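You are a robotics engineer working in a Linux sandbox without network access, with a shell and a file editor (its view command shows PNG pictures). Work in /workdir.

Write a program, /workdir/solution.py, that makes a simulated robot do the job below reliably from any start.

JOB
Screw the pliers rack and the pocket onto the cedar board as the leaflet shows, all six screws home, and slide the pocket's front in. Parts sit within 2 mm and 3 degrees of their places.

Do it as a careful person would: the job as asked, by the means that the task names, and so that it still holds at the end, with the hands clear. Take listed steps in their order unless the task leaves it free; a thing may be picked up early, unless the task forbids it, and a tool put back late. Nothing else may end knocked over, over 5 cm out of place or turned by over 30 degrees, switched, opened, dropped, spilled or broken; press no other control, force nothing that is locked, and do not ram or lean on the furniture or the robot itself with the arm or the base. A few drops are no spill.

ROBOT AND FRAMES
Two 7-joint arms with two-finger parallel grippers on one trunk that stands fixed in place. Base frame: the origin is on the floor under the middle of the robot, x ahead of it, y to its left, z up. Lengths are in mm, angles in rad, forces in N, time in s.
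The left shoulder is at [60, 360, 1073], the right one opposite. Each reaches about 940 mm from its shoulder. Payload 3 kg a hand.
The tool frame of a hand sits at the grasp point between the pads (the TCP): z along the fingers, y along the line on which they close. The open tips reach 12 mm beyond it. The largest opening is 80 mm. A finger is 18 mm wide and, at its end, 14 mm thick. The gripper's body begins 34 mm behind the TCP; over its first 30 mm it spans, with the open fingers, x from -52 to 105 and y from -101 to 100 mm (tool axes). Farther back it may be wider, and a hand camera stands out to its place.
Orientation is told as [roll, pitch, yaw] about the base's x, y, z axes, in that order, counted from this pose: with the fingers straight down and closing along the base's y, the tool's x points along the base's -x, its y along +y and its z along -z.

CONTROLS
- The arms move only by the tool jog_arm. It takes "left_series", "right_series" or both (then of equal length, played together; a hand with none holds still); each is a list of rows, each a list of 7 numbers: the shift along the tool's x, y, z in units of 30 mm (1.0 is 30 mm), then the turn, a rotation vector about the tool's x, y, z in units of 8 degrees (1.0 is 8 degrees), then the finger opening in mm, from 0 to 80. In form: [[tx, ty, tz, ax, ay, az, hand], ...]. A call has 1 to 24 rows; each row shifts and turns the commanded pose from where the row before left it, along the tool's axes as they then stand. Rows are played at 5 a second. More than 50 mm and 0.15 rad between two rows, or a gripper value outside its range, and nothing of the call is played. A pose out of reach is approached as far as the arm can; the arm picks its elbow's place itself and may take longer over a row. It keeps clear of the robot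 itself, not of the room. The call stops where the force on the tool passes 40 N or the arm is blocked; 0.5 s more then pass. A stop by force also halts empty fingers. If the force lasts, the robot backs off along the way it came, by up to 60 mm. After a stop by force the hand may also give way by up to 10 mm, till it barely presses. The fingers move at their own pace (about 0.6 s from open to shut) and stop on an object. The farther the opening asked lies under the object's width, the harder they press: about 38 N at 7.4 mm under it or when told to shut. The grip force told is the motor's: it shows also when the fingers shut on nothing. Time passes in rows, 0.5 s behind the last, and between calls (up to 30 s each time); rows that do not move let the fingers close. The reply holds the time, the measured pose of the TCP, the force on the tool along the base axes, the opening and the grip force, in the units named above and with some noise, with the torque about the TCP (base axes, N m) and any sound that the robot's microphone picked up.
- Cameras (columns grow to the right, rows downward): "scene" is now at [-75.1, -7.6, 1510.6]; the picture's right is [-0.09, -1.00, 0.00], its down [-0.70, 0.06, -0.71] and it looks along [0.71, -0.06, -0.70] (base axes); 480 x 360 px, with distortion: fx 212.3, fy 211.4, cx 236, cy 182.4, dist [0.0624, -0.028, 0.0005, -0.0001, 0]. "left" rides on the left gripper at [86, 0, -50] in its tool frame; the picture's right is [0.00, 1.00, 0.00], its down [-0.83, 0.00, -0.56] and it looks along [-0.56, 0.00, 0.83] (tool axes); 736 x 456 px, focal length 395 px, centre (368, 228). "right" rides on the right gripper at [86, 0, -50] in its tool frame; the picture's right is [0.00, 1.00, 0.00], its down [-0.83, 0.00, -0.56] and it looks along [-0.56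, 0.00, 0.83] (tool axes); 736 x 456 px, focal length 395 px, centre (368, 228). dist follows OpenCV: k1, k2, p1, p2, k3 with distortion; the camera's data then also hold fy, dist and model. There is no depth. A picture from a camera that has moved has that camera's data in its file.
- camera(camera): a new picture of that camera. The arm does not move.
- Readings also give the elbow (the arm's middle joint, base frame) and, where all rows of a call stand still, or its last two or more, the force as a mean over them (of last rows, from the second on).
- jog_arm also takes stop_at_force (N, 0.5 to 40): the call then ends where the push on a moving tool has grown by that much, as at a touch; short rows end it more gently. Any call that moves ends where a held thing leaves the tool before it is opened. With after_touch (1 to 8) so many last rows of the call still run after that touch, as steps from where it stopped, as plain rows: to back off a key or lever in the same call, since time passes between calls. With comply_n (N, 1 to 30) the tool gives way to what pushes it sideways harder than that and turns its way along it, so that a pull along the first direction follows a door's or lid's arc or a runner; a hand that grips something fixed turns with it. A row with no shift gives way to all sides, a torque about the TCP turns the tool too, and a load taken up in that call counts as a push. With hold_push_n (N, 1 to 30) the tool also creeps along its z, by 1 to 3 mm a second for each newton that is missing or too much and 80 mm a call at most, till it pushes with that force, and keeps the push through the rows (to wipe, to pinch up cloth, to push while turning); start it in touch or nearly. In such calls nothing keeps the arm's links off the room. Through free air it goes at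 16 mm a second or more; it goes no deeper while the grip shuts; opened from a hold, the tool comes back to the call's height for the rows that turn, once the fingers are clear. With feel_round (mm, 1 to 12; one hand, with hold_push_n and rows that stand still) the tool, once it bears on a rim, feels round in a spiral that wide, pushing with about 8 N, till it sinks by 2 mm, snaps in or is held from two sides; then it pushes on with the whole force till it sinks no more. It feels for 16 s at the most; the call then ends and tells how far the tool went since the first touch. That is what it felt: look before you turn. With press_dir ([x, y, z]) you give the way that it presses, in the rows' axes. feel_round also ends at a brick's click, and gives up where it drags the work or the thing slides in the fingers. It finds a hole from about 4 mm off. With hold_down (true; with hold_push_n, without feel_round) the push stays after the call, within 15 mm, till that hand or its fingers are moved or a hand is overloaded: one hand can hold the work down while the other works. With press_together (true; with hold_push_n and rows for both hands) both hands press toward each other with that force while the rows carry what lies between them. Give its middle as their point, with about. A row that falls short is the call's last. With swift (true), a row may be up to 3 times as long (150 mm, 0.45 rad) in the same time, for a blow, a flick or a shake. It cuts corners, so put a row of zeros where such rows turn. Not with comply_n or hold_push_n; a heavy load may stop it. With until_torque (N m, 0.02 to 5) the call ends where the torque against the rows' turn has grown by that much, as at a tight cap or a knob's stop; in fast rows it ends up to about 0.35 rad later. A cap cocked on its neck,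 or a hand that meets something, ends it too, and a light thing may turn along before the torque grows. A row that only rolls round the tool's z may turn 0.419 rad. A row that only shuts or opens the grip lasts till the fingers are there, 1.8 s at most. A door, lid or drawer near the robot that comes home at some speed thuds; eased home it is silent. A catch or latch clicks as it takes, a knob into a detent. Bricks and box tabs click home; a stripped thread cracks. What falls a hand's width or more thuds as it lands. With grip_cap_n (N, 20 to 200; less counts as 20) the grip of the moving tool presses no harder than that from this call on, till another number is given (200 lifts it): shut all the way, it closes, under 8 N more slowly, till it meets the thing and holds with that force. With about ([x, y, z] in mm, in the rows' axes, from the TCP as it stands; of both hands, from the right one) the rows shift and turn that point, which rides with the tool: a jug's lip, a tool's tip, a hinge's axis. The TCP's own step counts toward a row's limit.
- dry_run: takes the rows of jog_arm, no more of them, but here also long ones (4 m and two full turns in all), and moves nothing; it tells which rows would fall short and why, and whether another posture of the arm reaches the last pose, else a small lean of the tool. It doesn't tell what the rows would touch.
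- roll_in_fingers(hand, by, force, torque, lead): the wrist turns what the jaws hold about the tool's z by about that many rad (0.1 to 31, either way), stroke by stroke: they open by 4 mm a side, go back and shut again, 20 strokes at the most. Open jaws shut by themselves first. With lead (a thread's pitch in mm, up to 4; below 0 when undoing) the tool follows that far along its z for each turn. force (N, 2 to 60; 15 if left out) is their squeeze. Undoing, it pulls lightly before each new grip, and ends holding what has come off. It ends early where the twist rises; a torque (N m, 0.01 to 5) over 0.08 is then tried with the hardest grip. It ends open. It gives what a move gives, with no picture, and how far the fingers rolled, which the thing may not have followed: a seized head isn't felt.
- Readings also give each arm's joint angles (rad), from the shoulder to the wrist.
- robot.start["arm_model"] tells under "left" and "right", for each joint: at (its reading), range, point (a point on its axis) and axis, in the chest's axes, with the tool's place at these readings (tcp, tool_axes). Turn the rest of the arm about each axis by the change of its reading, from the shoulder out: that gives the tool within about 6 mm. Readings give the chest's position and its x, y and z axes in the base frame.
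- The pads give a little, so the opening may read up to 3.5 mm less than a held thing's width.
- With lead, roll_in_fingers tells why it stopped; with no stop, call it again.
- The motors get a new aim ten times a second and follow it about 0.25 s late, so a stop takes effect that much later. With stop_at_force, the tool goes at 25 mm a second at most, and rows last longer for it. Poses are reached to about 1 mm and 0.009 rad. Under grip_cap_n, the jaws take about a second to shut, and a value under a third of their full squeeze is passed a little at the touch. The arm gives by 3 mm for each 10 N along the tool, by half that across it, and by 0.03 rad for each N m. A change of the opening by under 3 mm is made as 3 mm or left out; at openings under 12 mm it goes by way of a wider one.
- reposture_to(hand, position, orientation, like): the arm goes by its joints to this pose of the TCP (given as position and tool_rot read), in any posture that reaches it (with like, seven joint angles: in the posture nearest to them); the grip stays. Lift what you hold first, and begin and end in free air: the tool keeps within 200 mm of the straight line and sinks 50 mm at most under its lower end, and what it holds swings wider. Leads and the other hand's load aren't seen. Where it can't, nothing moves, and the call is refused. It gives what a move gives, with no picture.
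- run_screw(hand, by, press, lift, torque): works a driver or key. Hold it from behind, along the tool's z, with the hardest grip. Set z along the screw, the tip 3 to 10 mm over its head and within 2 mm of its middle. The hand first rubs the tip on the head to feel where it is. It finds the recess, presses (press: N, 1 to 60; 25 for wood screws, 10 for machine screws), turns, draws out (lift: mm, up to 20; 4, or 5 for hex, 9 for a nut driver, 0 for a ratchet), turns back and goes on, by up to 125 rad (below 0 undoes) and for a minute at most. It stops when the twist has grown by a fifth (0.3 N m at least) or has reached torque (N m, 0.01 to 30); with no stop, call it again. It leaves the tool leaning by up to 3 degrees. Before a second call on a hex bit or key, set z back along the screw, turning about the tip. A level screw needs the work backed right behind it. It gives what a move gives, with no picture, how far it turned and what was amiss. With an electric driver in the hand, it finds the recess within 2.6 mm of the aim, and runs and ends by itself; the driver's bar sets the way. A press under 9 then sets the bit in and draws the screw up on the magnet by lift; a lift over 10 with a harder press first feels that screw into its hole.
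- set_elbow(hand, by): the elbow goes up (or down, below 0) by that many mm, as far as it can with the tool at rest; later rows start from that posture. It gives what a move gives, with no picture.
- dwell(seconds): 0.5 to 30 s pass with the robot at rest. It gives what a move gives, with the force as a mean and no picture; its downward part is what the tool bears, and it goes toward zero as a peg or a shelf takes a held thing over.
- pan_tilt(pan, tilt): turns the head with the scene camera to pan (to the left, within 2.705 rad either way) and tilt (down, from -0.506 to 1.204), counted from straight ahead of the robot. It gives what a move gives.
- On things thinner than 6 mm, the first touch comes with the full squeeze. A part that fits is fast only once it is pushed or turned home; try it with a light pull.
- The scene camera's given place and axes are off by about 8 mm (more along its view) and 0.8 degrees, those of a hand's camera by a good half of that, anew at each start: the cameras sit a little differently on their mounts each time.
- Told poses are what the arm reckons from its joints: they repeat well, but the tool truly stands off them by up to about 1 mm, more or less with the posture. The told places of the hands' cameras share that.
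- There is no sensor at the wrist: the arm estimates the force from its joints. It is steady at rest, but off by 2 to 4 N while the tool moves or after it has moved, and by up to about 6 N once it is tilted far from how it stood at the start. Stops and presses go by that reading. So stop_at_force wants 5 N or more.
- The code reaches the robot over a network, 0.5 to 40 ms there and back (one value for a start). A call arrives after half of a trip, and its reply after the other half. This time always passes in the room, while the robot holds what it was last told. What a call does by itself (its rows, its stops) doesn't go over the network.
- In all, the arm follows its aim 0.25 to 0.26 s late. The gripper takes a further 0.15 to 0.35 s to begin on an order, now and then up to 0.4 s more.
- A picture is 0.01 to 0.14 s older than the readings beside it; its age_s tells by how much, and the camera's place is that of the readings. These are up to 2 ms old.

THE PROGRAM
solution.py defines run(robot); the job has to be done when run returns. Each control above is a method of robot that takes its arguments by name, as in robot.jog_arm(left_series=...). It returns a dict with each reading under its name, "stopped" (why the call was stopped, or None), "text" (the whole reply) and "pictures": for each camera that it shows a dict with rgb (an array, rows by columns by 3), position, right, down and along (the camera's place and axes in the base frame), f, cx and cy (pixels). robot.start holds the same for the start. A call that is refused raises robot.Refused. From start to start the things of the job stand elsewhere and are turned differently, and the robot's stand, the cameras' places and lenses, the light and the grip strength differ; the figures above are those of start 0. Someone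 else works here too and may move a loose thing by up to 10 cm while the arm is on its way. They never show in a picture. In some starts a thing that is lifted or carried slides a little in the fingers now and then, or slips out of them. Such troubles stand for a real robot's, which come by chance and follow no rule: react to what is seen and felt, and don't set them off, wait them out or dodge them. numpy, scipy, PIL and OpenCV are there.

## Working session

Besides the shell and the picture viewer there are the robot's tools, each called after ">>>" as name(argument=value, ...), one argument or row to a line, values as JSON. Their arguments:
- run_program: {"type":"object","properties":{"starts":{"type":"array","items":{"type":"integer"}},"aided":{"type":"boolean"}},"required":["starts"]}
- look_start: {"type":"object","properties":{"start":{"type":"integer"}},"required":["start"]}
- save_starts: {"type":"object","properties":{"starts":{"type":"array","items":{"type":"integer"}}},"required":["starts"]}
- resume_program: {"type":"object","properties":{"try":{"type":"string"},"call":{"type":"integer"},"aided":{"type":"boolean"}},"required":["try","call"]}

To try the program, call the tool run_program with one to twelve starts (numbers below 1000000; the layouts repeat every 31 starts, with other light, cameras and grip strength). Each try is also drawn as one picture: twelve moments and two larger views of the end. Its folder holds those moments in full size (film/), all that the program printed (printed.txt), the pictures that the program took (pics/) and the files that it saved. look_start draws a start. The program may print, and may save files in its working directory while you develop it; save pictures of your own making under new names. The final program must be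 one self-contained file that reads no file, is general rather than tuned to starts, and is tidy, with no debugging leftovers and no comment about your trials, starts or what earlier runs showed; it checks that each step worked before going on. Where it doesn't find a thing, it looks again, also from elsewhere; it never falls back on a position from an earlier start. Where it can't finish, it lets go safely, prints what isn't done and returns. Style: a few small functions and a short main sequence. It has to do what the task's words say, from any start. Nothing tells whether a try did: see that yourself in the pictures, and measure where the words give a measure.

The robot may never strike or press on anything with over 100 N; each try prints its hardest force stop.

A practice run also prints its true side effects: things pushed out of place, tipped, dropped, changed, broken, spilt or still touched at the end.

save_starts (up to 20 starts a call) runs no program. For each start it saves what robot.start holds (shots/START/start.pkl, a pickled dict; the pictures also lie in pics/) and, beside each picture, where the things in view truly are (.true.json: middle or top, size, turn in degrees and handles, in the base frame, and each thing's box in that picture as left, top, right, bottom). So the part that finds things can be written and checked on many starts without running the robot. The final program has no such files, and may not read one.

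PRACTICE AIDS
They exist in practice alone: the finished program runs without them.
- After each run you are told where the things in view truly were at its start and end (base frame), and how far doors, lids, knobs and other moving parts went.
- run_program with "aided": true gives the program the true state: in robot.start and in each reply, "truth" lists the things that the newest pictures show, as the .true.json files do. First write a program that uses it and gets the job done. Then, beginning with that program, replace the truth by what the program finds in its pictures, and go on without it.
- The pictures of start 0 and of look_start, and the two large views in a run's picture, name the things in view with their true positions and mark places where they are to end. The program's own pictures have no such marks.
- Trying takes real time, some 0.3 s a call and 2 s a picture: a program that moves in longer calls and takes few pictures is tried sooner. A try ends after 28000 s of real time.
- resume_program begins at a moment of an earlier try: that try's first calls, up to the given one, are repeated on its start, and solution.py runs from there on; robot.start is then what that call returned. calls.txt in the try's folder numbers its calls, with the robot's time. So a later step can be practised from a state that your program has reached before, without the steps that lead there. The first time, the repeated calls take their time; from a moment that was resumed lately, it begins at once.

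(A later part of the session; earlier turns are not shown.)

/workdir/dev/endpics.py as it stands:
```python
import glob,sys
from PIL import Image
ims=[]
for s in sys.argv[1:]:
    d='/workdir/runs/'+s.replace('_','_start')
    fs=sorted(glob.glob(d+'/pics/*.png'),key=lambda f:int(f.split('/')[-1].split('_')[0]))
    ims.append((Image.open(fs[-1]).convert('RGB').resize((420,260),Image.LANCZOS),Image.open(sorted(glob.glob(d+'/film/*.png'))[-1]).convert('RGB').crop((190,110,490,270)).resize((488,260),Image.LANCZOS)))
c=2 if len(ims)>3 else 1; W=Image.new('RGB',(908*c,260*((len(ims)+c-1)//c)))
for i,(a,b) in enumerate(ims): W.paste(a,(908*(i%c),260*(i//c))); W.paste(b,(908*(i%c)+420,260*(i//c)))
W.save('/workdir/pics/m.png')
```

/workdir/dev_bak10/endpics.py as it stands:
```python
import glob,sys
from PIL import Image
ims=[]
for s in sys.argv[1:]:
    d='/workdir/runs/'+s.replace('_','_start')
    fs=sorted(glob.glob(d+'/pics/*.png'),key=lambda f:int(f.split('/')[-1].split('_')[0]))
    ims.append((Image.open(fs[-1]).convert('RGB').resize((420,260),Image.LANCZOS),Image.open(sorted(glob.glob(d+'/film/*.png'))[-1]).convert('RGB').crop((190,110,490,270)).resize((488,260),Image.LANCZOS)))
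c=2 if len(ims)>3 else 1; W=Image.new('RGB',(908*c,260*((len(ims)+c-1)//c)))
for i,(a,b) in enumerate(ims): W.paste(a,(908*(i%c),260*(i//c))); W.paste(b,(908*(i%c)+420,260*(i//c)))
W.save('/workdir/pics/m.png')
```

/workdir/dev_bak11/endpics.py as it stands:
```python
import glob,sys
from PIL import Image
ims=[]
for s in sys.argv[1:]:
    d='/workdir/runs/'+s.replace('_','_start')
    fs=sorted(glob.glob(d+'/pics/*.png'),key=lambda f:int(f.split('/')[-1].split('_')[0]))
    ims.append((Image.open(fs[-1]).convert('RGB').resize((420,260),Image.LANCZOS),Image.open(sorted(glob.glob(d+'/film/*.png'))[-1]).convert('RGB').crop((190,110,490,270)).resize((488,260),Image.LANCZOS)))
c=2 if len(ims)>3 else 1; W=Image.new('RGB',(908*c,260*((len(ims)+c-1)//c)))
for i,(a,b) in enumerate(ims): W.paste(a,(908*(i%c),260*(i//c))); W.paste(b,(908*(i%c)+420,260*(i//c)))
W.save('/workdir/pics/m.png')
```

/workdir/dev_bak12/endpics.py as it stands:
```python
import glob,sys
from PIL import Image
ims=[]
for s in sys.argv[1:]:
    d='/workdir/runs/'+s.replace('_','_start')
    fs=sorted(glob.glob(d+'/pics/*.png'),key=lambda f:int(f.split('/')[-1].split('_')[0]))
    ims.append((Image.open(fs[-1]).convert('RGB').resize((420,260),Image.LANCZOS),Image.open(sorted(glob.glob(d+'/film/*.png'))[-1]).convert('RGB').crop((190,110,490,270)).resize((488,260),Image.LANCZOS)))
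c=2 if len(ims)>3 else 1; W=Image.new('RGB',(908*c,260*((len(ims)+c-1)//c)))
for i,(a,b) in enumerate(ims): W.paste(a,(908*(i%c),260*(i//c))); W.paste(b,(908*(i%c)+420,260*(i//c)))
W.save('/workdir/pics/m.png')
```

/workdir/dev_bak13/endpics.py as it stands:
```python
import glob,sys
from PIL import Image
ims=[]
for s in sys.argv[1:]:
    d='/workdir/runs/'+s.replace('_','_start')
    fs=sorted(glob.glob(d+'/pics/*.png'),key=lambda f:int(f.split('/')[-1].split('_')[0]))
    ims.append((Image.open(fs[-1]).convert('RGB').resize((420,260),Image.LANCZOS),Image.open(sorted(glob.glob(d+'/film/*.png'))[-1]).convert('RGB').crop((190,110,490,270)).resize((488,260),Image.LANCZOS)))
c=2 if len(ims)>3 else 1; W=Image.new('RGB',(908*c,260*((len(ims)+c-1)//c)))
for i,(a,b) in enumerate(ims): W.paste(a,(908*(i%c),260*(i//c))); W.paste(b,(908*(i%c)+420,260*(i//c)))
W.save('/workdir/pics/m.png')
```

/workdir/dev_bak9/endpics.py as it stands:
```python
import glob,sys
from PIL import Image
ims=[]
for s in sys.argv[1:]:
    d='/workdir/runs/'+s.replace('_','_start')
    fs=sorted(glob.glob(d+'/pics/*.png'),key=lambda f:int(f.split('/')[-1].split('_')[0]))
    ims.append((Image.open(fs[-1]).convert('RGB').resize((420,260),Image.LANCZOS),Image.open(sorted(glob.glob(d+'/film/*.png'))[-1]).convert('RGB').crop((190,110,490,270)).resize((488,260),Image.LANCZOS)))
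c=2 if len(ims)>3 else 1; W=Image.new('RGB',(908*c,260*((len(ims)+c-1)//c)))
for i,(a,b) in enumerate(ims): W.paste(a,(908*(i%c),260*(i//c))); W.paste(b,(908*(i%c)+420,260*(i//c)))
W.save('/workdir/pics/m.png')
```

>>> run_program(
  starts=[237,238,239,240,241,242,243,244,245,246,247,248],
)

```text
start 237: the program ran to its end; ended at 829 s after 510 calls; force stops 0; side effects: none; picture: runs/082_start237/film.png
truly, at the start (base frame, mm): cedar board middle [771.0, 58.0, 749.0], turned -100.0 degrees; walnut spacer middle [600.0, 218.0, 750.0], turned -145.0 degrees; walnut spacer middle [684.0, 341.0, 750.0], turned -146.0 degrees; pliers bar middle [611.0, 60.0, 747.0], turned -78.0 degrees; grooved cherry block middle [792.0, 321.0, 750.0], turned 168.0 degrees; grooved cherry block middle [892.0, 289.0, 750.0], turned -8.0 degrees; pocket front middle [894.0, 448.0, 750.0], turned -163.0 degrees; wood screw middle [698.0, -204.0, 761.0], turned -70.0 degrees; wood screw middle [708.0, -232.0, 761.0], turned -70.0 degrees; wood screw middle [719.0, -260.0, 761.0], turned -70.0 degrees; wood screw middle [726.0, -193.0, 761.0], turned -70.0 degrees; wood screw middle [737.0, -221.0, 761.0], turned -70.0 degrees; wood screw middle [747.0, -249.0, 761.0], turned -70.0 degrees; electric cross screwdriver middle [875.0, -281.0, 899.0], turned -59.0 degrees; screw stand middle [722.0, -227.0, 754.0], turned -70.0 degrees; way bar (green end pushed in: it drives in; red: o middle [871.0, -284.0, 848.0], slid to 5.0 (shut -5.0, open 5.0)
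truly, at the end (base frame, mm): cedar board middle [652.0, 30.0, 749.0], turned -103.0 degrees; walnut spacer middle [653.0, 35.0, 766.0], turned 166.0 degrees; walnut spacer middle [685.0, 172.0, 766.0], turned 166.0 degrees; pliers bar middle [650.0, 108.0, 783.0], turned -103.0 degrees; grooved cherry block middle [637.0, -34.0, 766.0], turned 166.0 degrees; grooved cherry block middle [619.0, -112.0, 766.0], turned -14.0 degrees; pocket front middle [633.0, -74.0, 775.0], turned -103.0 degrees; wood screw middle [637.0, -34.0, 760.0], turned -173.0 degrees; wood screw middle [672.0, 31.0, 760.0], turned 79.0 degrees; wood screw middle [618.0, -112.0, 760.0], turned 166.0 degrees; electric cross screwdriver middle [873.0, -282.0, 899.0], turned -59.0 degrees; way bar (green end pushed in: it drives in; red: o middle [870.0, -284.0, 848.0], slid to 5.0 (shut -5.0, open 5.0); screw stand middle [718.0, -228.0, 754.0], turned -69.0 degrees; cross screwdriver middle [919.0, -353.0, 841.0], turned -59.0 degrees
truly, parts that move: way bar (green end pushed in: it drives in; red: o slides from -5 (shut) to 5 (open) mm: 5 at the start, 5 to 5 on the way, 5 at the end; electric cross screwdriver shaft turns from 0 (shut) to 360 (open) degrees: 0 at the start, -14296.4 to 0 on the way, -14296.4 at the end
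Trying to fetch the front: stopped in row 4 (left hand): the held thing left the tool.

start 238: the program ran to its end; ended at 1407 s after 753 calls; force stops 2, the hardest at 40 N; side effects: none; picture: runs/082_start238/film.png
truly, at the start (base frame, mm): cedar board middle [753.0, -1.0, 749.0], turned -96.0 degrees; walnut spacer middle [668.0, 253.0, 750.0], turned -160.0 degrees; walnut spacer middle [676.0, 326.0, 750.0], turned -153.0 degrees; pliers bar middle [603.0, 72.0, 747.0], turned -92.0 degrees; grooved cherry block middle [758.0, 256.0, 750.0], turned 168.0 degrees; grooved cherry block middle [882.0, 304.0, 750.0], turned 10.0 degrees; pocket front middle [907.0, 388.0, 750.0], turned -67.0 degrees; wood screw middle [568.0, -206.0, 761.0], turned -56.0 degrees; wood screw middle [585.0, -230.0, 761.0], turned -56.0 degrees; wood screw middle [602.0, -255.0, 761.0], turned -56.0 degrees; wood screw middle [593.0, -189.0, 761.0], turned -56.0 degrees; wood screw middle [610.0, -214.0, 761.0], turned -56.0 degrees; wood screw middle [627.0, -238.0, 761.0], turned -56.0 degrees; electric cross screwdriver middle [741.0, -307.0, 899.0], turned -83.0 degrees; way bar (green end pushed in: it drives in; red: o middle [737.0, -308.0, 848.0], slid to 5.0 (shut -5.0, open 5.0); screw stand middle [597.0, -222.0, 754.0], turned -56.0 degrees
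truly, at the end (base frame, mm): cedar board middle [662.0, 30.0, 749.0], turned -94.0 degrees; walnut spacer middle [662.0, 35.0, 766.0], turned 176.0 degrees; walnut spacer middle [672.0, 175.0, 766.0], turned 176.0 degrees; pliers bar middle [648.0, 107.0, 783.0], turned -94.0 degrees; grooved cherry block middle [758.0, 256.0, 750.0], turned 168.0 degrees; grooved cherry block middle [882.0, 304.0, 750.0], turned 10.0 degrees; pocket front middle [907.0, 388.0, 750.0], turned -67.0 degrees; wood screw middle [652.0, 177.0, 774.0], turned 79.0 degrees; wood screw middle [594.0, -257.0, 761.0], turned -54.0 degrees; wood screw middle [682.0, 34.0, 760.0], turned -170.0 degrees; wood screw middle [642.0, 37.0, 774.0], turned 97.0 degrees; wood screw middle [618.0, -240.0, 761.0], turned -54.0 degrees; cross screwdriver middle [757.0, -394.0, 841.0], turned -84.0 degrees; way bar (green end pushed in: it drives in; red: o middle [621.0, -457.0, 766.0], slid to 5.0 (shut -5.0, open 5.0); electric cross screwdriver shaft middle [621.0, -403.0, 761.0], turned to -10318.5 degrees (shut 0.0, open 360.0); electric cross screwdriver middle [621.0, -507.0, 761.0], turned -180.0 degrees
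truly, parts that move: way bar (green end pushed in: it drives in; red: o slides from -5 (shut) to 5 (open) mm: 5 at the start, 5 to 5 on the way, 5 at the end; electric cross screwdriver shaft turns from 0 (shut) to 360 (open) degrees: 0 at the start, -10318.5 to 0 on the way, -10318.5 at the end
Trying to place the left block: stopped in row 14 (right hand): the held thing left the tool.
Trying to get ready: the right hand does not get to its place.
Trying to get ready: the right hand does not get to its place.
Trying to get ready: the right hand does not get to its place.
Trying to get ready: the right hand does not get to its place.
Trying to get ready: the right hand does not get to its place.
Trying to get ready: the right hand does not get to its place.
Trying to get ready: stopped in row 1 (right hand): the force on the tool passed its limit at 40 N (the readings are from after the stop).
Trying to get ready: the right hand does not get to its place.
Trying to get ready: the right hand does not get to its place.
Trying to get ready: the right hand does not get to its place.
Trying to get ready: the right hand does not get to its place.
Trying to get ready: the right hand does not get to its place.
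Trying to get ready: the right hand does not get to its place.
Not done: place the left block

start 239: the program ran to its end; ended at 832 s after 508 calls; force stops 0; side effects: none; picture: runs/082_start239/film.png
truly, at the start (base frame, mm): cedar board middle [785.0, -61.0, 749.0], turned -89.0 degrees; walnut spacer middle [707.0, 200.0, 750.0], turned -170.0 degrees; walnut spacer middle [596.0, 257.0, 750.0], turned -154.0 degrees; pliers bar middle [626.0, 57.0, 747.0], turned -56.0 degrees; grooved cherry block middle [871.0, 212.0, 750.0], turned 174.0 degrees; grooved cherry block middle [729.0, 265.0, 750.0], turned -22.0 degrees; pocket front middle [854.0, 396.0, 750.0], turned 114.0 degrees; wood screw middle [681.0, -366.0, 761.0], turned -55.0 degrees; wood screw middle [698.0, -391.0, 761.0], turned -55.0 degrees; wood screw middle [715.0, -415.0, 761.0], turned -55.0 degrees; wood screw middle [705.0, -349.0, 761.0], turned -55.0 degrees; wood screw middle [722.0, -374.0, 761.0], turned -55.0 degrees; wood screw middle [739.0, -398.0, 761.0], turned -55.0 degrees; screw stand middle [710.0, -382.0, 754.0], turned -55.0 degrees
truly, at the end (base frame, mm): cedar board middle [670.0, 20.0, 749.0], turned -90.0 degrees; walnut spacer middle [671.0, 25.0, 766.0], turned 180.0 degrees; walnut spacer middle [671.0, 165.0, 766.0], turned 179.0 degrees; pliers bar middle [651.0, 95.0, 783.0], turned -90.0 degrees; grooved cherry block middle [670.0, -46.0, 766.0], turned 179.0 degrees; grooved cherry block middle [670.0, -126.0, 766.0], turned -1.0 degrees; pocket front middle [675.0, -86.0, 775.0], turned -90.0 degrees; wood screw middle [670.0, -46.0, 760.0], turned -174.0 degrees; wood screw middle [690.0, 25.0, 760.0],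 turned -140.0 degrees; wood screw middle [650.0, 25.0, 774.0], turned 42.0 degrees; wood screw middle [670.0, -126.0, 760.0], turned 96.0 degrees; screw stand middle [705.0, -382.0, 754.0], turned -55.0 degrees
truly, parts that move: way bar (green end pushed in: it drives in; red: o slides from -5 (shut) to 5 (open) mm: 5 at the start, 5 to 5 on the way, 5 at the end; electric cross screwdriver shaft turns from 0 (shut) to 360 (open) degrees: 0 at the start, 0 to 0 on the way, 0 at the end
Trying to drive a screw of the left spacer: the right hand does not get to its place.

start 240: the program ran to its end; ended at 746 s after 466 calls; force stops 0; side effects: none; picture: runs/082_start240/film.png
truly, at the start (base frame, mm): cedar board middle [759.0, -51.0, 749.0], turned -90.0 degrees; walnut spacer middle [611.0, 107.0, 750.0], turned -173.0 degrees; walnut spacer middle [712.0, 255.0, 750.0], turned -156.0 degrees; pliers bar middle [621.0, -38.0, 747.0], turned -84.0 degrees; grooved cherry block middle [814.0, 196.0, 750.0], turned -163.0 degrees; grooved cherry block middle [809.0, 265.0, 750.0], turned -21.0 degrees; pocket front middle [788.0, 365.0, 750.0], turned -82.0 degrees; wood screw middle [623.0, -230.0, 761.0], turned -105.0 degrees; wood screw middle [615.0, -259.0, 761.0], turned -105.0 degrees; wood screw middle [607.0, -288.0, 761.0], turned -105.0 degrees; wood screw middle [652.0, -237.0, 761.0], turned -105.0 degrees; wood screw middle [644.0, -266.0, 761.0], turned -105.0 degrees; wood screw middle [636.0, -295.0, 761.0], turned -105.0 degrees; electric cross screwdriver middle [770.0, -317.0, 899.0], turned -85.0 degrees; screw stand middle [629.0, -262.0, 754.0], turned -105.0 degrees; way bar (green end pushed in: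 it drives in; red: o middle [766.0, -317.0, 848.0], slid to 5.0 (shut -5.0, open 5.0)
truly, at the end (base frame, mm): cedar board middle [667.0, 21.0, 749.0], turned -91.0 degrees; walnut spacer middle [668.0, 26.0, 766.0], turned 179.0 degrees; walnut spacer middle [670.0, 166.0, 766.0], turned 179.0 degrees; pliers bar middle [649.0, 97.0, 783.0], turned -91.0 degrees; grooved cherry block middle [666.0, -45.0, 766.0], turned 178.0 degrees; grooved cherry block middle [665.0, -125.0, 766.0], turned -2.0 degrees; pocket front middle [670.0, -85.0, 775.0], turned -91.0 degrees; wood screw middle [687.0, 26.0, 760.0], turned 131.0 degrees; wood screw middle [666.0, -45.0, 760.0], turned 131.0 degrees; wood screw middle [665.0, -125.0, 760.0], turned 90.0 degrees; electric cross screwdriver middle [769.0, -317.0, 899.0], turned -85.0 degrees; cross screwdriver middle [779.0, -400.0, 841.0], turned -85.0 degrees; way bar (green end pushed in: it drives in; red: o middle [765.0, -317.0, 848.0], slid to 5.0 (shut -5.0, open 5.0); electric cross screwdriver shaft middle [771.0, -317.0, 795.0], turned to -14247.8 degrees (shut 0.0, open 360.0); screw stand middle [625.0, -262.0, 754.0], turned -105.0 degrees; tool block middle [775.0, -359.0, 775.0], turned -85.0 degrees
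truly, parts that move: way bar (green end pushed in: it drives in; red: o slides from -5 (shut) to 5 (open) mm: 5 at the start, 5 to 5 on the way, 5 at the end; electric cross screwdriver shaft turns from 0 (shut) to 360 (open) degrees: 0 at the start, -14247.8 to 0 on the way, -14247.8 at the end
Trying to get ready: the pliers bar is not where it should be.

start 241: the program ran to its end; ended at 801 s after 495 calls; force stops 0; side effects: none; picture: runs/082_start241/film.png
truly, at the start (base frame, mm): cedar board middle [820.0, -38.0, 749.0], turned -84.0 degrees; walnut spacer middle [599.0, 159.0, 750.0], turned -156.0 degrees; walnut spacer middle [631.0, 289.0, 750.0], turned -164.0 degrees; pliers bar middle [592.0, 5.0, 747.0], turned -69.0 degrees; grooved cherry block middle [846.0, 190.0, 750.0], turned -161.0 degrees; grooved cherry block middle [748.0, 286.0, 750.0], turned -29.0 degrees; pocket front middle [804.0, 396.0, 750.0], turned 68.0 degrees; wood screw middle [615.0, -239.0, 761.0], turned -92.0 degrees; wood screw middle [614.0, -269.0, 761.0], turned -92.0 degrees; wood screw middle [613.0, -299.0, 761.0], turned -92.0 degrees; wood screw middle [645.0, -240.0, 761.0], turned -92.0 degrees; wood screw middle [644.0, -270.0, 761.0], turned -92.0 degrees; wood screw middle [643.0, -300.0, 761.0], turned -92.0 degrees; screw stand middle [628.0, -269.0, 754.0], turned -92.0 degrees; electric cross screwdriver middle [789.0, -315.0, 899.0], turned -84.0 degrees; way bar (green end pushed in: it drives in; red: o middle [784.0, -316.0, 848.0], slid to 5.0 (shut -5.0, open 5.0)
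truly, at the end (base frame, mm): cedar board middle [669.0, 40.0, 749.0], turned -87.0 degrees; walnut spacer middle [669.0, 45.0, 766.0], turned -177.0 degrees; walnut spacer middle [661.0, 185.0, 766.0], turned -177.0 degrees; pliers bar middle [645.0, 114.0, 783.0], turned -87.0 degrees; grooved cherry block middle [673.0, -26.0, 766.0], turned -177.0 degrees; grooved cherry block middle [678.0, -106.0, 766.0], turned 2.0 degrees; pocket front middle [681.0, -65.0, 775.0], turned -87.0 degrees; wood screw middle [673.0, -26.0, 760.0], turned 73.0 degrees; wood screw middle [678.0, -106.0, 760.0], turned 96.0 degrees; electric cross screwdriver middle [787.0, -318.0, 899.0], turned -84.0 degrees; cross screwdriver middle [799.0, -398.0, 841.0], turned -83.0 degrees; way bar (green end pushed in: it drives in; red: o middle [783.0, -318.0, 848.0], slid to 5.0 (shut -5.0, open 5.0); screw stand middle [623.0, -271.0, 754.0], turned -93.0 degrees; electric cross screwdriver shaft middle [789.0, -316.0, 795.0], turned to -14151.4 degrees (shut 0.0, open 360.0); tool block middle [794.0, -357.0, 775.0], turned -83.0 degrees
truly, parts that move: way bar (green end pushed in: it drives in; red: o slides from -5 (shut) to 5 (open) mm: 5 at the start, 5 to 5 on the way, 5 at the end; electric cross screwdriver shaft turns from 0 (shut) to 360 (open) degrees: 0 at the start, -14151.4 to 0 on the way, -14151.4 at the end
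Trying to get ready: the spacer is not where it should be.

start 242: the program ran to its end; ended at 892 s after 577 calls; force stops 0; side effects: none; picture: runs/082_start242/film.png
truly, at the start (base frame, mm): cedar board middle [777.0, -156.0, 749.0], turned -84.0 degrees; walnut spacer middle [697.0, 90.0, 750.0], turned -147.0 degrees; walnut spacer middle [594.0, 155.0, 750.0], turned 162.0 degrees; pliers bar middle [620.0, -72.0, 747.0], turned -90.0 degrees; grooved cherry block middle [838.0, 111.0, 750.0], turned 168.0 degrees; grooved cherry block middle [694.0, 163.0, 750.0], turned 18.0 degrees; pocket front middle [670.0, 251.0, 750.0], turned -51.0 degrees; wood screw middle [610.0, -385.0, 761.0], turned -120.0 degrees; wood screw middle [596.0, -412.0, 761.0], turned -120.0 degrees; wood screw middle [581.0, -438.0, 761.0], turned -120.0 degrees; wood screw middle [637.0, -400.0, 761.0], turned -120.0 degrees; wood screw middle [622.0, -426.0, 761.0], turned -120.0 degrees; wood screw middle [607.0, -452.0, 761.0], turned -120.0 degrees; screw stand middle [608.0, -419.0, 754.0], turned -120.0 degrees; electric cross screwdriver middle [768.0, -464.0, 899.0], turned -68.0 degrees; electric cross screwdriver shaft middle [769.0, -464.0, 795.0], turned to 0.0 degrees (shut 0.0, open 360.0)
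truly, at the end (base frame, mm): cedar board middle [628.0, -15.0, 749.0], turned -88.0 degrees; walnut spacer middle [628.0, -10.0, 766.0], turned -178.0 degrees; walnut spacer middle [622.0, 130.0, 766.0], turned -178.0 degrees; pliers bar middle [605.0, 60.0, 783.0], turned -88.0 degrees; grooved cherry block middle [631.0, -81.0, 766.0], turned -179.0 degrees; grooved cherry block middle [634.0, -161.0, 766.0], turned 1.0 degrees; pocket front middle [637.0, -121.0, 775.0], turned -87.0 degrees; wood screw middle [630.0, -81.0, 760.0], turned 22.0 degrees; wood screw middle [634.0, -161.0, 760.0], turned 134.0 degrees; electric cross screwdriver middle [767.0, -467.0, 899.0], turned -68.0 degrees; way bar (green end pushed in: it drives in; red: o middle [763.0, -467.0, 848.0], slid to 5.0 (shut -5.0, open 5.0); screw stand middle [608.0, -419.0, 754.0], turned -119.0 degrees; cross screwdriver middle [800.0, -541.0, 841.0], turned -68.0 degrees; electric cross screwdriver shaft middle [768.0, -464.0, 795.0], turned to -15728.7 degrees (shut 0.0, open 360.0); tool block middle [784.0, -503.0, 775.0], turned -68.0 degrees
truly, parts that move: electric cross screwdriver shaft turns from 0 (shut) to 360 (open) degrees: 0 at the start, -15728.7 to 0 on the way, -15728.7 at the end; way bar (green end pushed in: it drives in; red: o slides from -5 (shut) to 5 (open) mm: 5 at the start, 5 to 5 on the way, 5 at the end

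start 243: the program ran to its end; ended at 790 s after 496 calls; force stops 0; side effects: none; picture: runs/082_start243/film.png
truly, at the start (base frame, mm): cedar board middle [785.0, 77.0, 749.0], turned -102.0 degrees; walnut spacer middle [588.0, 258.0, 750.0], turned -148.0 degrees; walnut spacer middle [630.0, 381.0, 750.0], turned -155.0 degrees; pliers bar middle [590.0, 88.0, 747.0], turned -95.0 degrees; grooved cherry block middle [731.0, 343.0, 750.0], turned 163.0 degrees; grooved cherry block middle [828.0, 340.0, 750.0], turned -25.0 degrees; pocket front middle [915.0, 355.0, 750.0], turned 7.0 degrees; wood screw middle [673.0, -222.0, 761.0], turned -129.0 degrees; wood screw middle [654.0, -245.0, 761.0], turned -129.0 degrees; wood screw middle [636.0, -269.0, 761.0], turned -129.0 degrees; wood screw middle [697.0, -241.0, 761.0], turned -129.0 degrees; wood screw middle [678.0, -264.0, 761.0], turned -129.0 degrees; wood screw middle [659.0, -287.0, 761.0], turned -129.0 degrees; electric cross screwdriver middle [846.0, -279.0, 899.0], turned -123.0 degrees; cross screwdriver middle [801.0, -349.0, 841.0], turned -123.0 degrees; screw stand middle [666.0, -254.0, 754.0], turned -129.0 degrees
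truly, at the end (base frame, mm): 
truly, parts that move: way bar (green end pushed in: it drives in; red: o slides from -5 (shut) to 5 (open) mm: 5 at the start, 5 to 5 on the way, 5 at the end; electric cross screwdriver shaft turns from 0 (shut) to 360 (open) degrees: 0 at the start, -14221.3 to 0 on the way, -14221.3 at the end
Trying to place the bar: stopped in row 7 (left hand): the held thing left the tool.
Trying to place the left block: stopped in row 8 (left hand): the held thing left the tool.

start 244: the program ran to its end; ended at 792 s after 487 calls; force stops 0; side effects: none; picture: runs/082_start244/film.png
truly, at the start (base frame, mm): cedar board middle [783.0, -74.0, 749.0], turned -93.0 degrees; walnut spacer middle [720.0, 173.0, 750.0], turned -174.0 degrees; walnut spacer middle [612.0, 279.0, 750.0], turned 154.0 degrees; pliers bar middle [596.0, 17.0, 747.0], turned -81.0 degrees; grooved cherry block middle [857.0, 201.0, 750.0], turned -150.0 degrees; grooved cherry block middle [934.0, 216.0, 750.0], turned 0.0 degrees; pocket front middle [773.0, 366.0, 750.0], turned -90.0 degrees; wood screw middle [593.0, -337.0, 761.0], turned -59.0 degrees; wood screw middle [608.0, -363.0, 761.0], turned -59.0 degrees; wood screw middle [624.0, -389.0, 761.0], turned -59.0 degrees; wood screw middle [619.0, -322.0, 761.0], turned -59.0 degrees; wood screw middle [634.0, -347.0, 761.0], turned -59.0 degrees; wood screw middle [650.0, -373.0, 761.0], turned -59.0 degrees; screw stand middle [621.0, -355.0, 754.0], turned -59.0 degrees; electric cross screwdriver middle [885.0, -368.0, 899.0], turned -105.0 degrees; way bar (green end pushed in: it drives in; red: o middle [881.0, -366.0, 848.0], slid to 5.0 (shut -5.0, open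 5.0)
truly, at the end (base frame, mm): cedar board middle [669.0, 9.0, 749.0], turned -95.0 degrees; walnut spacer middle [669.0, 14.0, 766.0], turned 175.0 degrees; walnut spacer middle [681.0, 153.0, 766.0], turned 174.0 degrees; pliers bar middle [655.0, 85.0, 783.0], turned -95.0 degrees; grooved cherry block middle [663.0, -57.0, 766.0], turned 174.0 degrees; grooved cherry block middle [657.0, -137.0, 766.0], turned -6.0 degrees; pocket front middle [665.0, -97.0, 775.0], turned -94.0 degrees; wood screw middle [663.0, -57.0, 760.0], turned -141.0 degrees; wood screw middle [689.0, 12.0, 760.0], turned -140.0 degrees; wood screw middle [650.0, 16.0, 774.0], turned -175.0 degrees; wood screw middle [657.0, -137.0, 760.0], turned -147.0 degrees; screw stand middle [605.0, -355.0, 754.0], turned -59.0 degrees; cross screwdriver middle [865.0, -449.0, 841.0], turned -105.0 degrees; electric cross screwdriver middle [885.0, -368.0, 899.0], turned -105.0 degrees; way bar (green end pushed in: it drives in; red: o middle [880.0, -367.0, 848.0], slid to 5.0 (shut -5.0, open 5.0); electric cross screwdriver shaft middle [885.0, -368.0, 795.0], turned to -14123.1 degrees (shut 0.0, open 360.0)
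truly, parts that move: way bar (green end pushed in: it drives in; red: o slides from -5 (shut) to 5 (open) mm: 5 at the start, 5 to 5 on the way, 5 at the end; electric cross screwdriver shaft turns from 0 (shut) to 360 (open) degrees: 0 at the start, -14123.1 to 0 on the way, -14123.1 at the end
Trying to place the bar: the pliers bar is not where it should be.

start 245: the program ran to its end; ended at 781 s after 494 calls; force stops 0; side effects: none; picture: runs/082_start245/film.png
truly, at the start (base frame, mm): cedar board middle [755.0, -3.0, 749.0], turned -89.0 degrees; walnut spacer middle [645.0, 261.0, 750.0], turned 172.0 degrees; walnut spacer middle [638.0, 335.0, 750.0], turned -168.0 degrees; pliers bar middle [592.0, 2.0, 747.0], turned -92.0 degrees; grooved cherry block middle [779.0, 223.0, 750.0], turned 160.0 degrees; grooved cherry block middle [757.0, 308.0, 750.0], turned -15.0 degrees; pocket front middle [866.0, 396.0, 750.0], turned 144.0 degrees; wood screw middle [616.0, -129.0, 761.0], turned -104.0 degrees; wood screw middle [609.0, -158.0, 761.0], turned -104.0 degrees; wood screw middle [602.0, -187.0, 761.0], turned -104.0 degrees; wood screw middle [646.0, -137.0, 761.0], turned -104.0 degrees; wood screw middle [638.0, -166.0, 761.0], turned -104.0 degrees; wood screw middle [631.0, -195.0, 761.0], turned -104.0 degrees; electric cross screwdriver middle [754.0, -265.0, 899.0], turned -81.0 degrees; way bar (green end pushed in: it drives in; red: o middle [749.0, -266.0, 848.0], slid to 5.0 (shut -5.0, open 5.0); cross screwdriver middle [768.0, -347.0, 841.0], turned -81.0 degrees
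truly, at the end (base frame, mm): 
truly, parts that move: way bar (green end pushed in: it drives in; red: o slides from -5 (shut) to 5 (open) mm: 5 at the start, 5 to 5 on the way, 5 at the end; electric cross screwdriver shaft turns from 0 (shut) to 360 (open) degrees: 0 at the start, -14141.7 to 0 on the way, -14141.7 at the end
Trying to drive a screw of the left spacer: the tool block is not where it should be.

start 246: the program ran to its end; ended at 858 s after 519 calls; force stops 0; side effects: none; picture: runs/082_start246/film.png
truly, at the start (base frame, mm): cedar board middle [821.0, -116.0, 749.0], turned -91.0 degrees; walnut spacer middle [676.0, 128.0, 750.0], turned 178.0 degrees; walnut spacer middle [737.0, 206.0, 750.0], turned 152.0 degrees; pliers bar middle [689.0, -76.0, 747.0], turned -110.0 degrees; grooved cherry block middle [864.0, 149.0, 750.0], turned -156.0 degrees; grooved cherry block middle [824.0, 216.0, 750.0], turned 33.0 degrees; pocket front middle [811.0, 345.0, 750.0], turned -82.0 degrees; wood screw middle [643.0, -321.0, 761.0], turned -65.0 degrees; wood screw middle [656.0, -348.0, 761.0], turned -65.0 degrees; wood screw middle [669.0, -375.0, 761.0], turned -65.0 degrees; wood screw middle [670.0, -308.0, 761.0], turned -65.0 degrees; wood screw middle [683.0, -335.0, 761.0], turned -65.0 degrees; wood screw middle [696.0, -362.0, 761.0], turned -65.0 degrees; screw stand middle [669.0, -342.0, 754.0], turned -65.0 degrees
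truly, at the end (base frame, mm): cedar board middle [669.0, 17.0, 749.0], turned -91.0 degrees; walnut spacer middle [669.0, 22.0, 766.0], turned 179.0 degrees; walnut spacer middle [670.0, 162.0, 766.0], turned 179.0 degrees; pliers bar middle [650.0, 92.0, 783.0], turned 89.0 degrees; grooved cherry block middle [669.0, -49.0, 766.0], turned 178.0 degrees; grooved cherry block middle [668.0, -129.0, 766.0], turned -2.0 degrees; pocket front middle [673.0, -89.0, 775.0], turned -90.0 degrees; wood screw middle [668.0, -49.0, 760.0], turned 156.0 degrees; wood screw middle [689.0, 22.0, 760.0], turned -172.0 degrees; wood screw middle [668.0, -129.0, 760.0], turned 81.0 degrees; screw stand middle [664.0, -341.0, 754.0], turned -64.0 degrees
truly, parts that move: way bar (green end pushed in: it drives in; red: o slides from -5 (shut) to 5 (open) mm: 5 at the start, 5 to 5 on the way, 5 at the end; electric cross screwdriver shaft turns from 0 (shut) to 360 (open) degrees: 0 at the start, 0 to 0 on the way, 0 at the end
Trying to get ready: the spacer is not where it should be.
Trying to drive a screw of the left spacer: the right hand does not get to its place.

start 247: the program ran to its end; ended at 863 s after 535 calls; force stops 0; side effects: none; picture: runs/082_start247/film.png
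truly, at the start (base frame, mm): cedar board middle [818.0, -130.0, 749.0], turned -95.0 degrees; walnut spacer middle [721.0, 152.0, 750.0], turned -154.0 degrees; walnut spacer middle [586.0, 148.0, 750.0], turned 176.0 degrees; pliers bar middle [618.0, -120.0, 747.0], turned -105.0 degrees; grooved cherry block middle [870.0, 154.0, 750.0], turned 149.0 degrees; grooved cherry block middle [884.0, 223.0, 750.0], turned 19.0 degrees; pocket front middle [741.0, 329.0, 750.0], turned -110.0 degrees; wood screw middle [643.0, -294.0, 761.0], turned -86.0 degrees; wood screw middle [645.0, -324.0, 761.0], turned -86.0 degrees; wood screw middle [647.0, -354.0, 761.0], turned -86.0 degrees; wood screw middle [673.0, -292.0, 761.0], turned -86.0 degrees; wood screw middle [675.0, -322.0, 761.0], turned -86.0 degrees; wood screw middle [677.0, -352.0, 761.0], turned -86.0 degrees; cross screwdriver middle [792.0, -491.0, 841.0], turned -128.0 degrees; electric cross screwdriver middle [842.0, -424.0, 899.0], turned -128.0 degrees; screw stand middle [660.0, -323.0, 754.0], turned -86.0 degrees
truly, at the end (base frame, mm): cedar board middle [668.0, 9.0, 749.0], turned -96.0 degrees; walnut spacer middle [669.0, 14.0, 766.0], turned 174.0 degrees; walnut spacer middle [683.0, 154.0, 766.0], turned 174.0 degrees; pliers bar middle [656.0, 86.0, 783.0], turned 84.0 degrees; grooved cherry block middle [661.0, -56.0, 766.0], turned 173.0 degrees; grooved cherry block middle [653.0, -136.0, 766.0], turned -7.0 degrees; pocket front middle [662.0, -97.0, 775.0], turned -95.0 degrees; wood screw middle [661.0, -57.0, 760.0], turned 8.0 degrees; wood screw middle [688.0, 12.0, 760.0], turned 103.0 degrees; wood screw middle [649.0, 16.0, 774.0], turned -29.0 degrees; wood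 screw middle [653.0, -136.0, 760.0], turned 97.0 degrees; cross screwdriver middle [792.0, -491.0, 841.0], turned -127.0 degrees; electric cross screwdriver middle [839.0, -425.0, 899.0], turned -127.0 degrees; way bar (green end pushed in: it drives in; red: o middle [837.0, -422.0, 848.0], slid to 5.0 (shut -5.0, open 5.0); screw stand middle [653.0, -322.0, 754.0], turned -86.0 degrees; tool block middle [817.0, -459.0, 775.0], turned -127.0 degrees
truly, parts that move: way bar (green end pushed in: it drives in; red: o slides from -5 (shut) to 5 (open) mm: 5 at the start, 5 to 5 on the way, 5 at the end; electric cross screwdriver shaft turns from 0 (shut) to 360 (open) degrees: 0 at the start, -14836.6 to 0 on the way, -14836.6 at the end

start 248: the program ran to its end; ended at 815 s after 511 calls; force stops 0; side effects: none; picture: runs/082_start248/film.png
truly, at the start (base frame, mm): cedar board middle [776.0, -88.0, 749.0], turned -78.0 degrees; walnut spacer middle [646.0, 144.0, 750.0], turned -168.0 degrees; walnut spacer middle [652.0, 246.0, 750.0], turned -154.0 degrees; pliers bar middle [597.0, -123.0, 747.0], turned -110.0 degrees; grooved cherry block middle [914.0, 144.0, 750.0], turned 165.0 degrees; grooved cherry block middle [764.0, 198.0, 750.0], turned 14.0 degrees; pocket front middle [833.0, 323.0, 750.0], turned -112.0 degrees; wood screw middle [745.0, -325.0, 761.0], turned -78.0 degrees; wood screw middle [751.0, -355.0, 761.0], turned -78.0 degrees; wood screw middle [757.0, -384.0, 761.0], turned -78.0 degrees; wood screw middle [774.0, -319.0, 761.0], turned -78.0 degrees; wood screw middle [780.0, -348.0, 761.0], turned -78.0 degrees; wood screw middle [786.0, -378.0, 761.0], turned -78.0 degrees; screw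 stand middle [765.0, -352.0, 754.0], turned -78.0 degrees; electric cross screwdriver middle [900.0, -391.0, 899.0], turned -95.0 degrees; cross screwdriver middle [894.0, -474.0, 841.0], turned -95.0 degrees
truly, at the end (base frame, mm): cedar board middle [639.0, 21.0, 749.0], turned -79.0 degrees; walnut spacer middle [638.0, 26.0, 766.0], turned -169.0 degrees; walnut spacer middle [611.0, 164.0, 766.0], turned -169.0 degrees; pliers bar middle [605.0, 92.0, 783.0], turned -79.0 degrees; grooved cherry block middle [652.0, -43.0, 766.0], turned -170.0 degrees; grooved cherry block middle [667.0, -122.0, 766.0], turned 10.0 degrees; pocket front middle [664.0, -82.0, 775.0], turned -78.0 degrees; wood screw middle [651.0, -43.0, 760.0], turned -161.0 degrees; wood screw middle [657.0, 30.0, 760.0], turned 24.0 degrees; wood screw middle [667.0, -122.0, 760.0], turned 144.0 degrees; electric cross screwdriver middle [900.0, -388.0, 899.0], turned -95.0 degrees; screw stand middle [756.0, -352.0, 754.0], turned -79.0 degrees; cross screwdriver middle [894.0, -474.0, 841.0], turned -95.0 degrees; way bar (green end pushed in: it drives in; red: o middle [896.0, -389.0, 848.0], slid to 5.0 (shut -5.0, open 5.0); electric cross screwdriver shaft middle [901.0, -391.0, 795.0], turned to -14733.6 degrees (shut 0.0, open 360.0)
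truly, parts that move: way bar (green end pushed in: it drives in; red: o slides from -5 (shut) to 5 (open) mm: 5 at the start, 5 to 5 on the way, 5 at the end; electric cross screwdriver shaft turns from 0 (shut) to 360 (open) degrees: 0 at the start, -14733.6 to 0 on the way, -14733.6 at the end
```

```bash
cd /workdir; for s in 239 246 245; do echo == $s; grep -B9 "PRINT.*left spacer" runs/082_start$s/trace.txt | grep -v "STATE\|^--" | cut -c1-330; done; python3 dev/endpics.py 082_243 082_245 082_239 082_246
```

```text
== 239
heads [[0.02, 0.94], [0.39, 0.4], [0.4, 0.39], [0.41, 0.4], [0.63, 0.1], [0.68, 0.06]]
  #132 jog_arm {'right': 9} t=214.3 | [614.2, -124.1, 1040.0] [0.002, -0.66, 0.693] F[-0.1, 1.1, -2.9] T[0.09, 0.11, 0.04] o42.0 g36.2 J[2.1, -0.3, -1.7, 2.4, -0.1, 0.1, -0.3] right joints allow a turn about the tool's z of: [2.967, -4.189]
  #133 camera {'camera': 'right'} t=None
driver [-0.3, -0.1, -0.1, -0.0, 0.08, -0.02] tip in tool [120.06, -0.66, 155.88]
confirm board [671.9, 18.8, 740.2, -90.08] [0.89 0.   0.94 0.71] 
confirm spacer [672.3, 163.7, 756.2, 0.32] [0.14 0.01 0.96 0.69] 
place [0.1, -0.1, 0.0, 0.4, 0.0, 0.0]
  #134 jog_arm {'right': 11} t=216.9 | [683.8, 128.0, 1038.9] [0.009, -0.661, 0.686] F[1.8, -0.1, -2.8] T[0.19, 0.19, 0.31] o42.0 g35.6 J[2.9, -1.3, -1.6, 1.5, -1.7, 1.0, 0.7] right hand out of reach, approached as far as the arm can: row 9 (row 9: joint 1 at its end (1 is at the shoulder); short by 36.0 mm and 0.0 rad) right jo
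  #135 jog_arm {'right': 3} t=217.7 | [684.0, 129.4, 1038.4] [0.009, -0.661, 0.686] F[1.9, -0.9, -2.3] T[0.17, 0.22, 0.29] o42.0 g35.2 J[2.9, -1.4, -1.6, 1.5, -1.7, 1.0, 0.7] right hand out of reach, approached as far as the arm can: row 1 (row 1: joint 1 at its end (1 is at the shoulder); short by 22.0 mm and 0.0 rad) right joi
PRINT Trying to drive a screw of the left spacer: the right hand does not get to its place.
== 246
heads [[0.03, 0.97], [0.69, 0.18], [0.5, 0.37], [0.57, 0.29], [0.78, 0.08], [0.76, 0.07]]
  #154 jog_arm {'right': 9} t=247.5 | [614.9, -116.9, 1038.6] [-0.003, -0.653, 0.691] F[0.2, -0.8, -2.8] T[-0.07, 0.12, 0.11] o42.0 g44.7 J[2.1, -0.3, -1.8, 2.4, -0.3, 0.1, -0.1] right joints allow a turn about the tool's z of: [2.967, -4.189]
  #155 camera {'camera': 'right'} t=None
driver [-0.2, 0.1, 0.0, 0.0, 0.06, 0.03] tip in tool [119.09, 0.94, 155.44]
confirm board [671.9, 19.2, 739.0, -89.62] [3.39 0.   0.94 0.74] 
confirm spacer [670.9, 163.8, 755.0, 0.58] [0.36 0.   0.97 0.79] 
place [0.0, -0.4, 0.0, 0.2, 0.0, 0.0]
  #156 jog_arm {'right': 11} t=250.3 | [682.7, 128.0, 1039.3] [-0.003, -0.655, 0.688] F[-1.3, -0.2, -3.5] T[0.01, -0.14, 0.02] o42.0 g44.3 J[2.9, -1.4, -1.6, 1.5, -1.7, 1.0, 0.7] right hand out of reach, approached as far as the arm can: row 9 (row 9: joint 1 at its end (1 is at the shoulder); short by 35.0 mm and 0.0 rad) right
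  #157 jog_arm {'right': 3} t=251.1 | [682.4, 128.2, 1039.3] [-0.003, -0.653, 0.689] F[-1.2, -0.2, -3.5] T[0.01, -0.13, 0.02] o42.0 g44.2 J[2.9, -1.4, -1.6, 1.5, -1.7, 1.0, 0.7] right hand out of reach, approached as far as the arm can: row 1 (row 1: joint 1 at its end (1 is at the shoulder); short by 23.0 mm and 0.0 rad) right 
PRINT Trying to drive a screw of the left spacer: the right hand does not get to its place.
== 245
=== STEP drive a screw of the left spacer
  #127 jog_arm {'left': 12} t=198.9 | [560.9, 449.0, 1080.0] [0.001, 0.003, 0.0] F[0.4, -0.3, -0.9] T[0.04, 0.02, 0.09] o41.4 g0.1 J[0.1, -0.1, -0.3, 2.2, -0.0, 1.1, -0.1] left joints allow a turn about the tool's z of: [3.491, -2.094]
  #128 jog_arm {'right': 7} t=201.6 | [627.9, -328.6, 1082.5] [-0.007, 0.0, 0.155] F[-0.6, -1.0, 1.3] T[0.1, -0.17, 0.03] o80.0 g0.1 J[0.1, 0.1, -0.0, 2.0, -0.0, 1.1, -0.1] right joints allow a turn about the tool's z of: [2.094, -3.491]
  #129 camera {'camera': 'right'} t=None
confirm tool block [761.5, -306.2, 740.0, -80.65] [0.43 0.   0.87 0.67] 
confirm tool block [761.5, -306.2, 740.0, -80.64] [0.01 0.   0.87 0.67] 
  #130 jog_arm {'right': 7} t=203.6 | [755.0, -264.3, 997.3] [0.0, -0.295, 0.166] F[0.4, -0.7, 0.6] T[-0.08, 0.14, 0.17] o80.0 g0.0 J[0.1, 0.4, -0.0, 1.8, 0.0, 0.6, -0.0] right joints allow a turn about the tool's z of: [2.618, -4.189]
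  #131 camera {'camera': 'right'} t=None
driver in holder 0.3 [-1.1, -1.9, 0.0, -0.0, 0.0, 0.0] 0.49122807017543857
PRINT Trying to drive a screw of the left spacer: the tool block is not where it should be.
```

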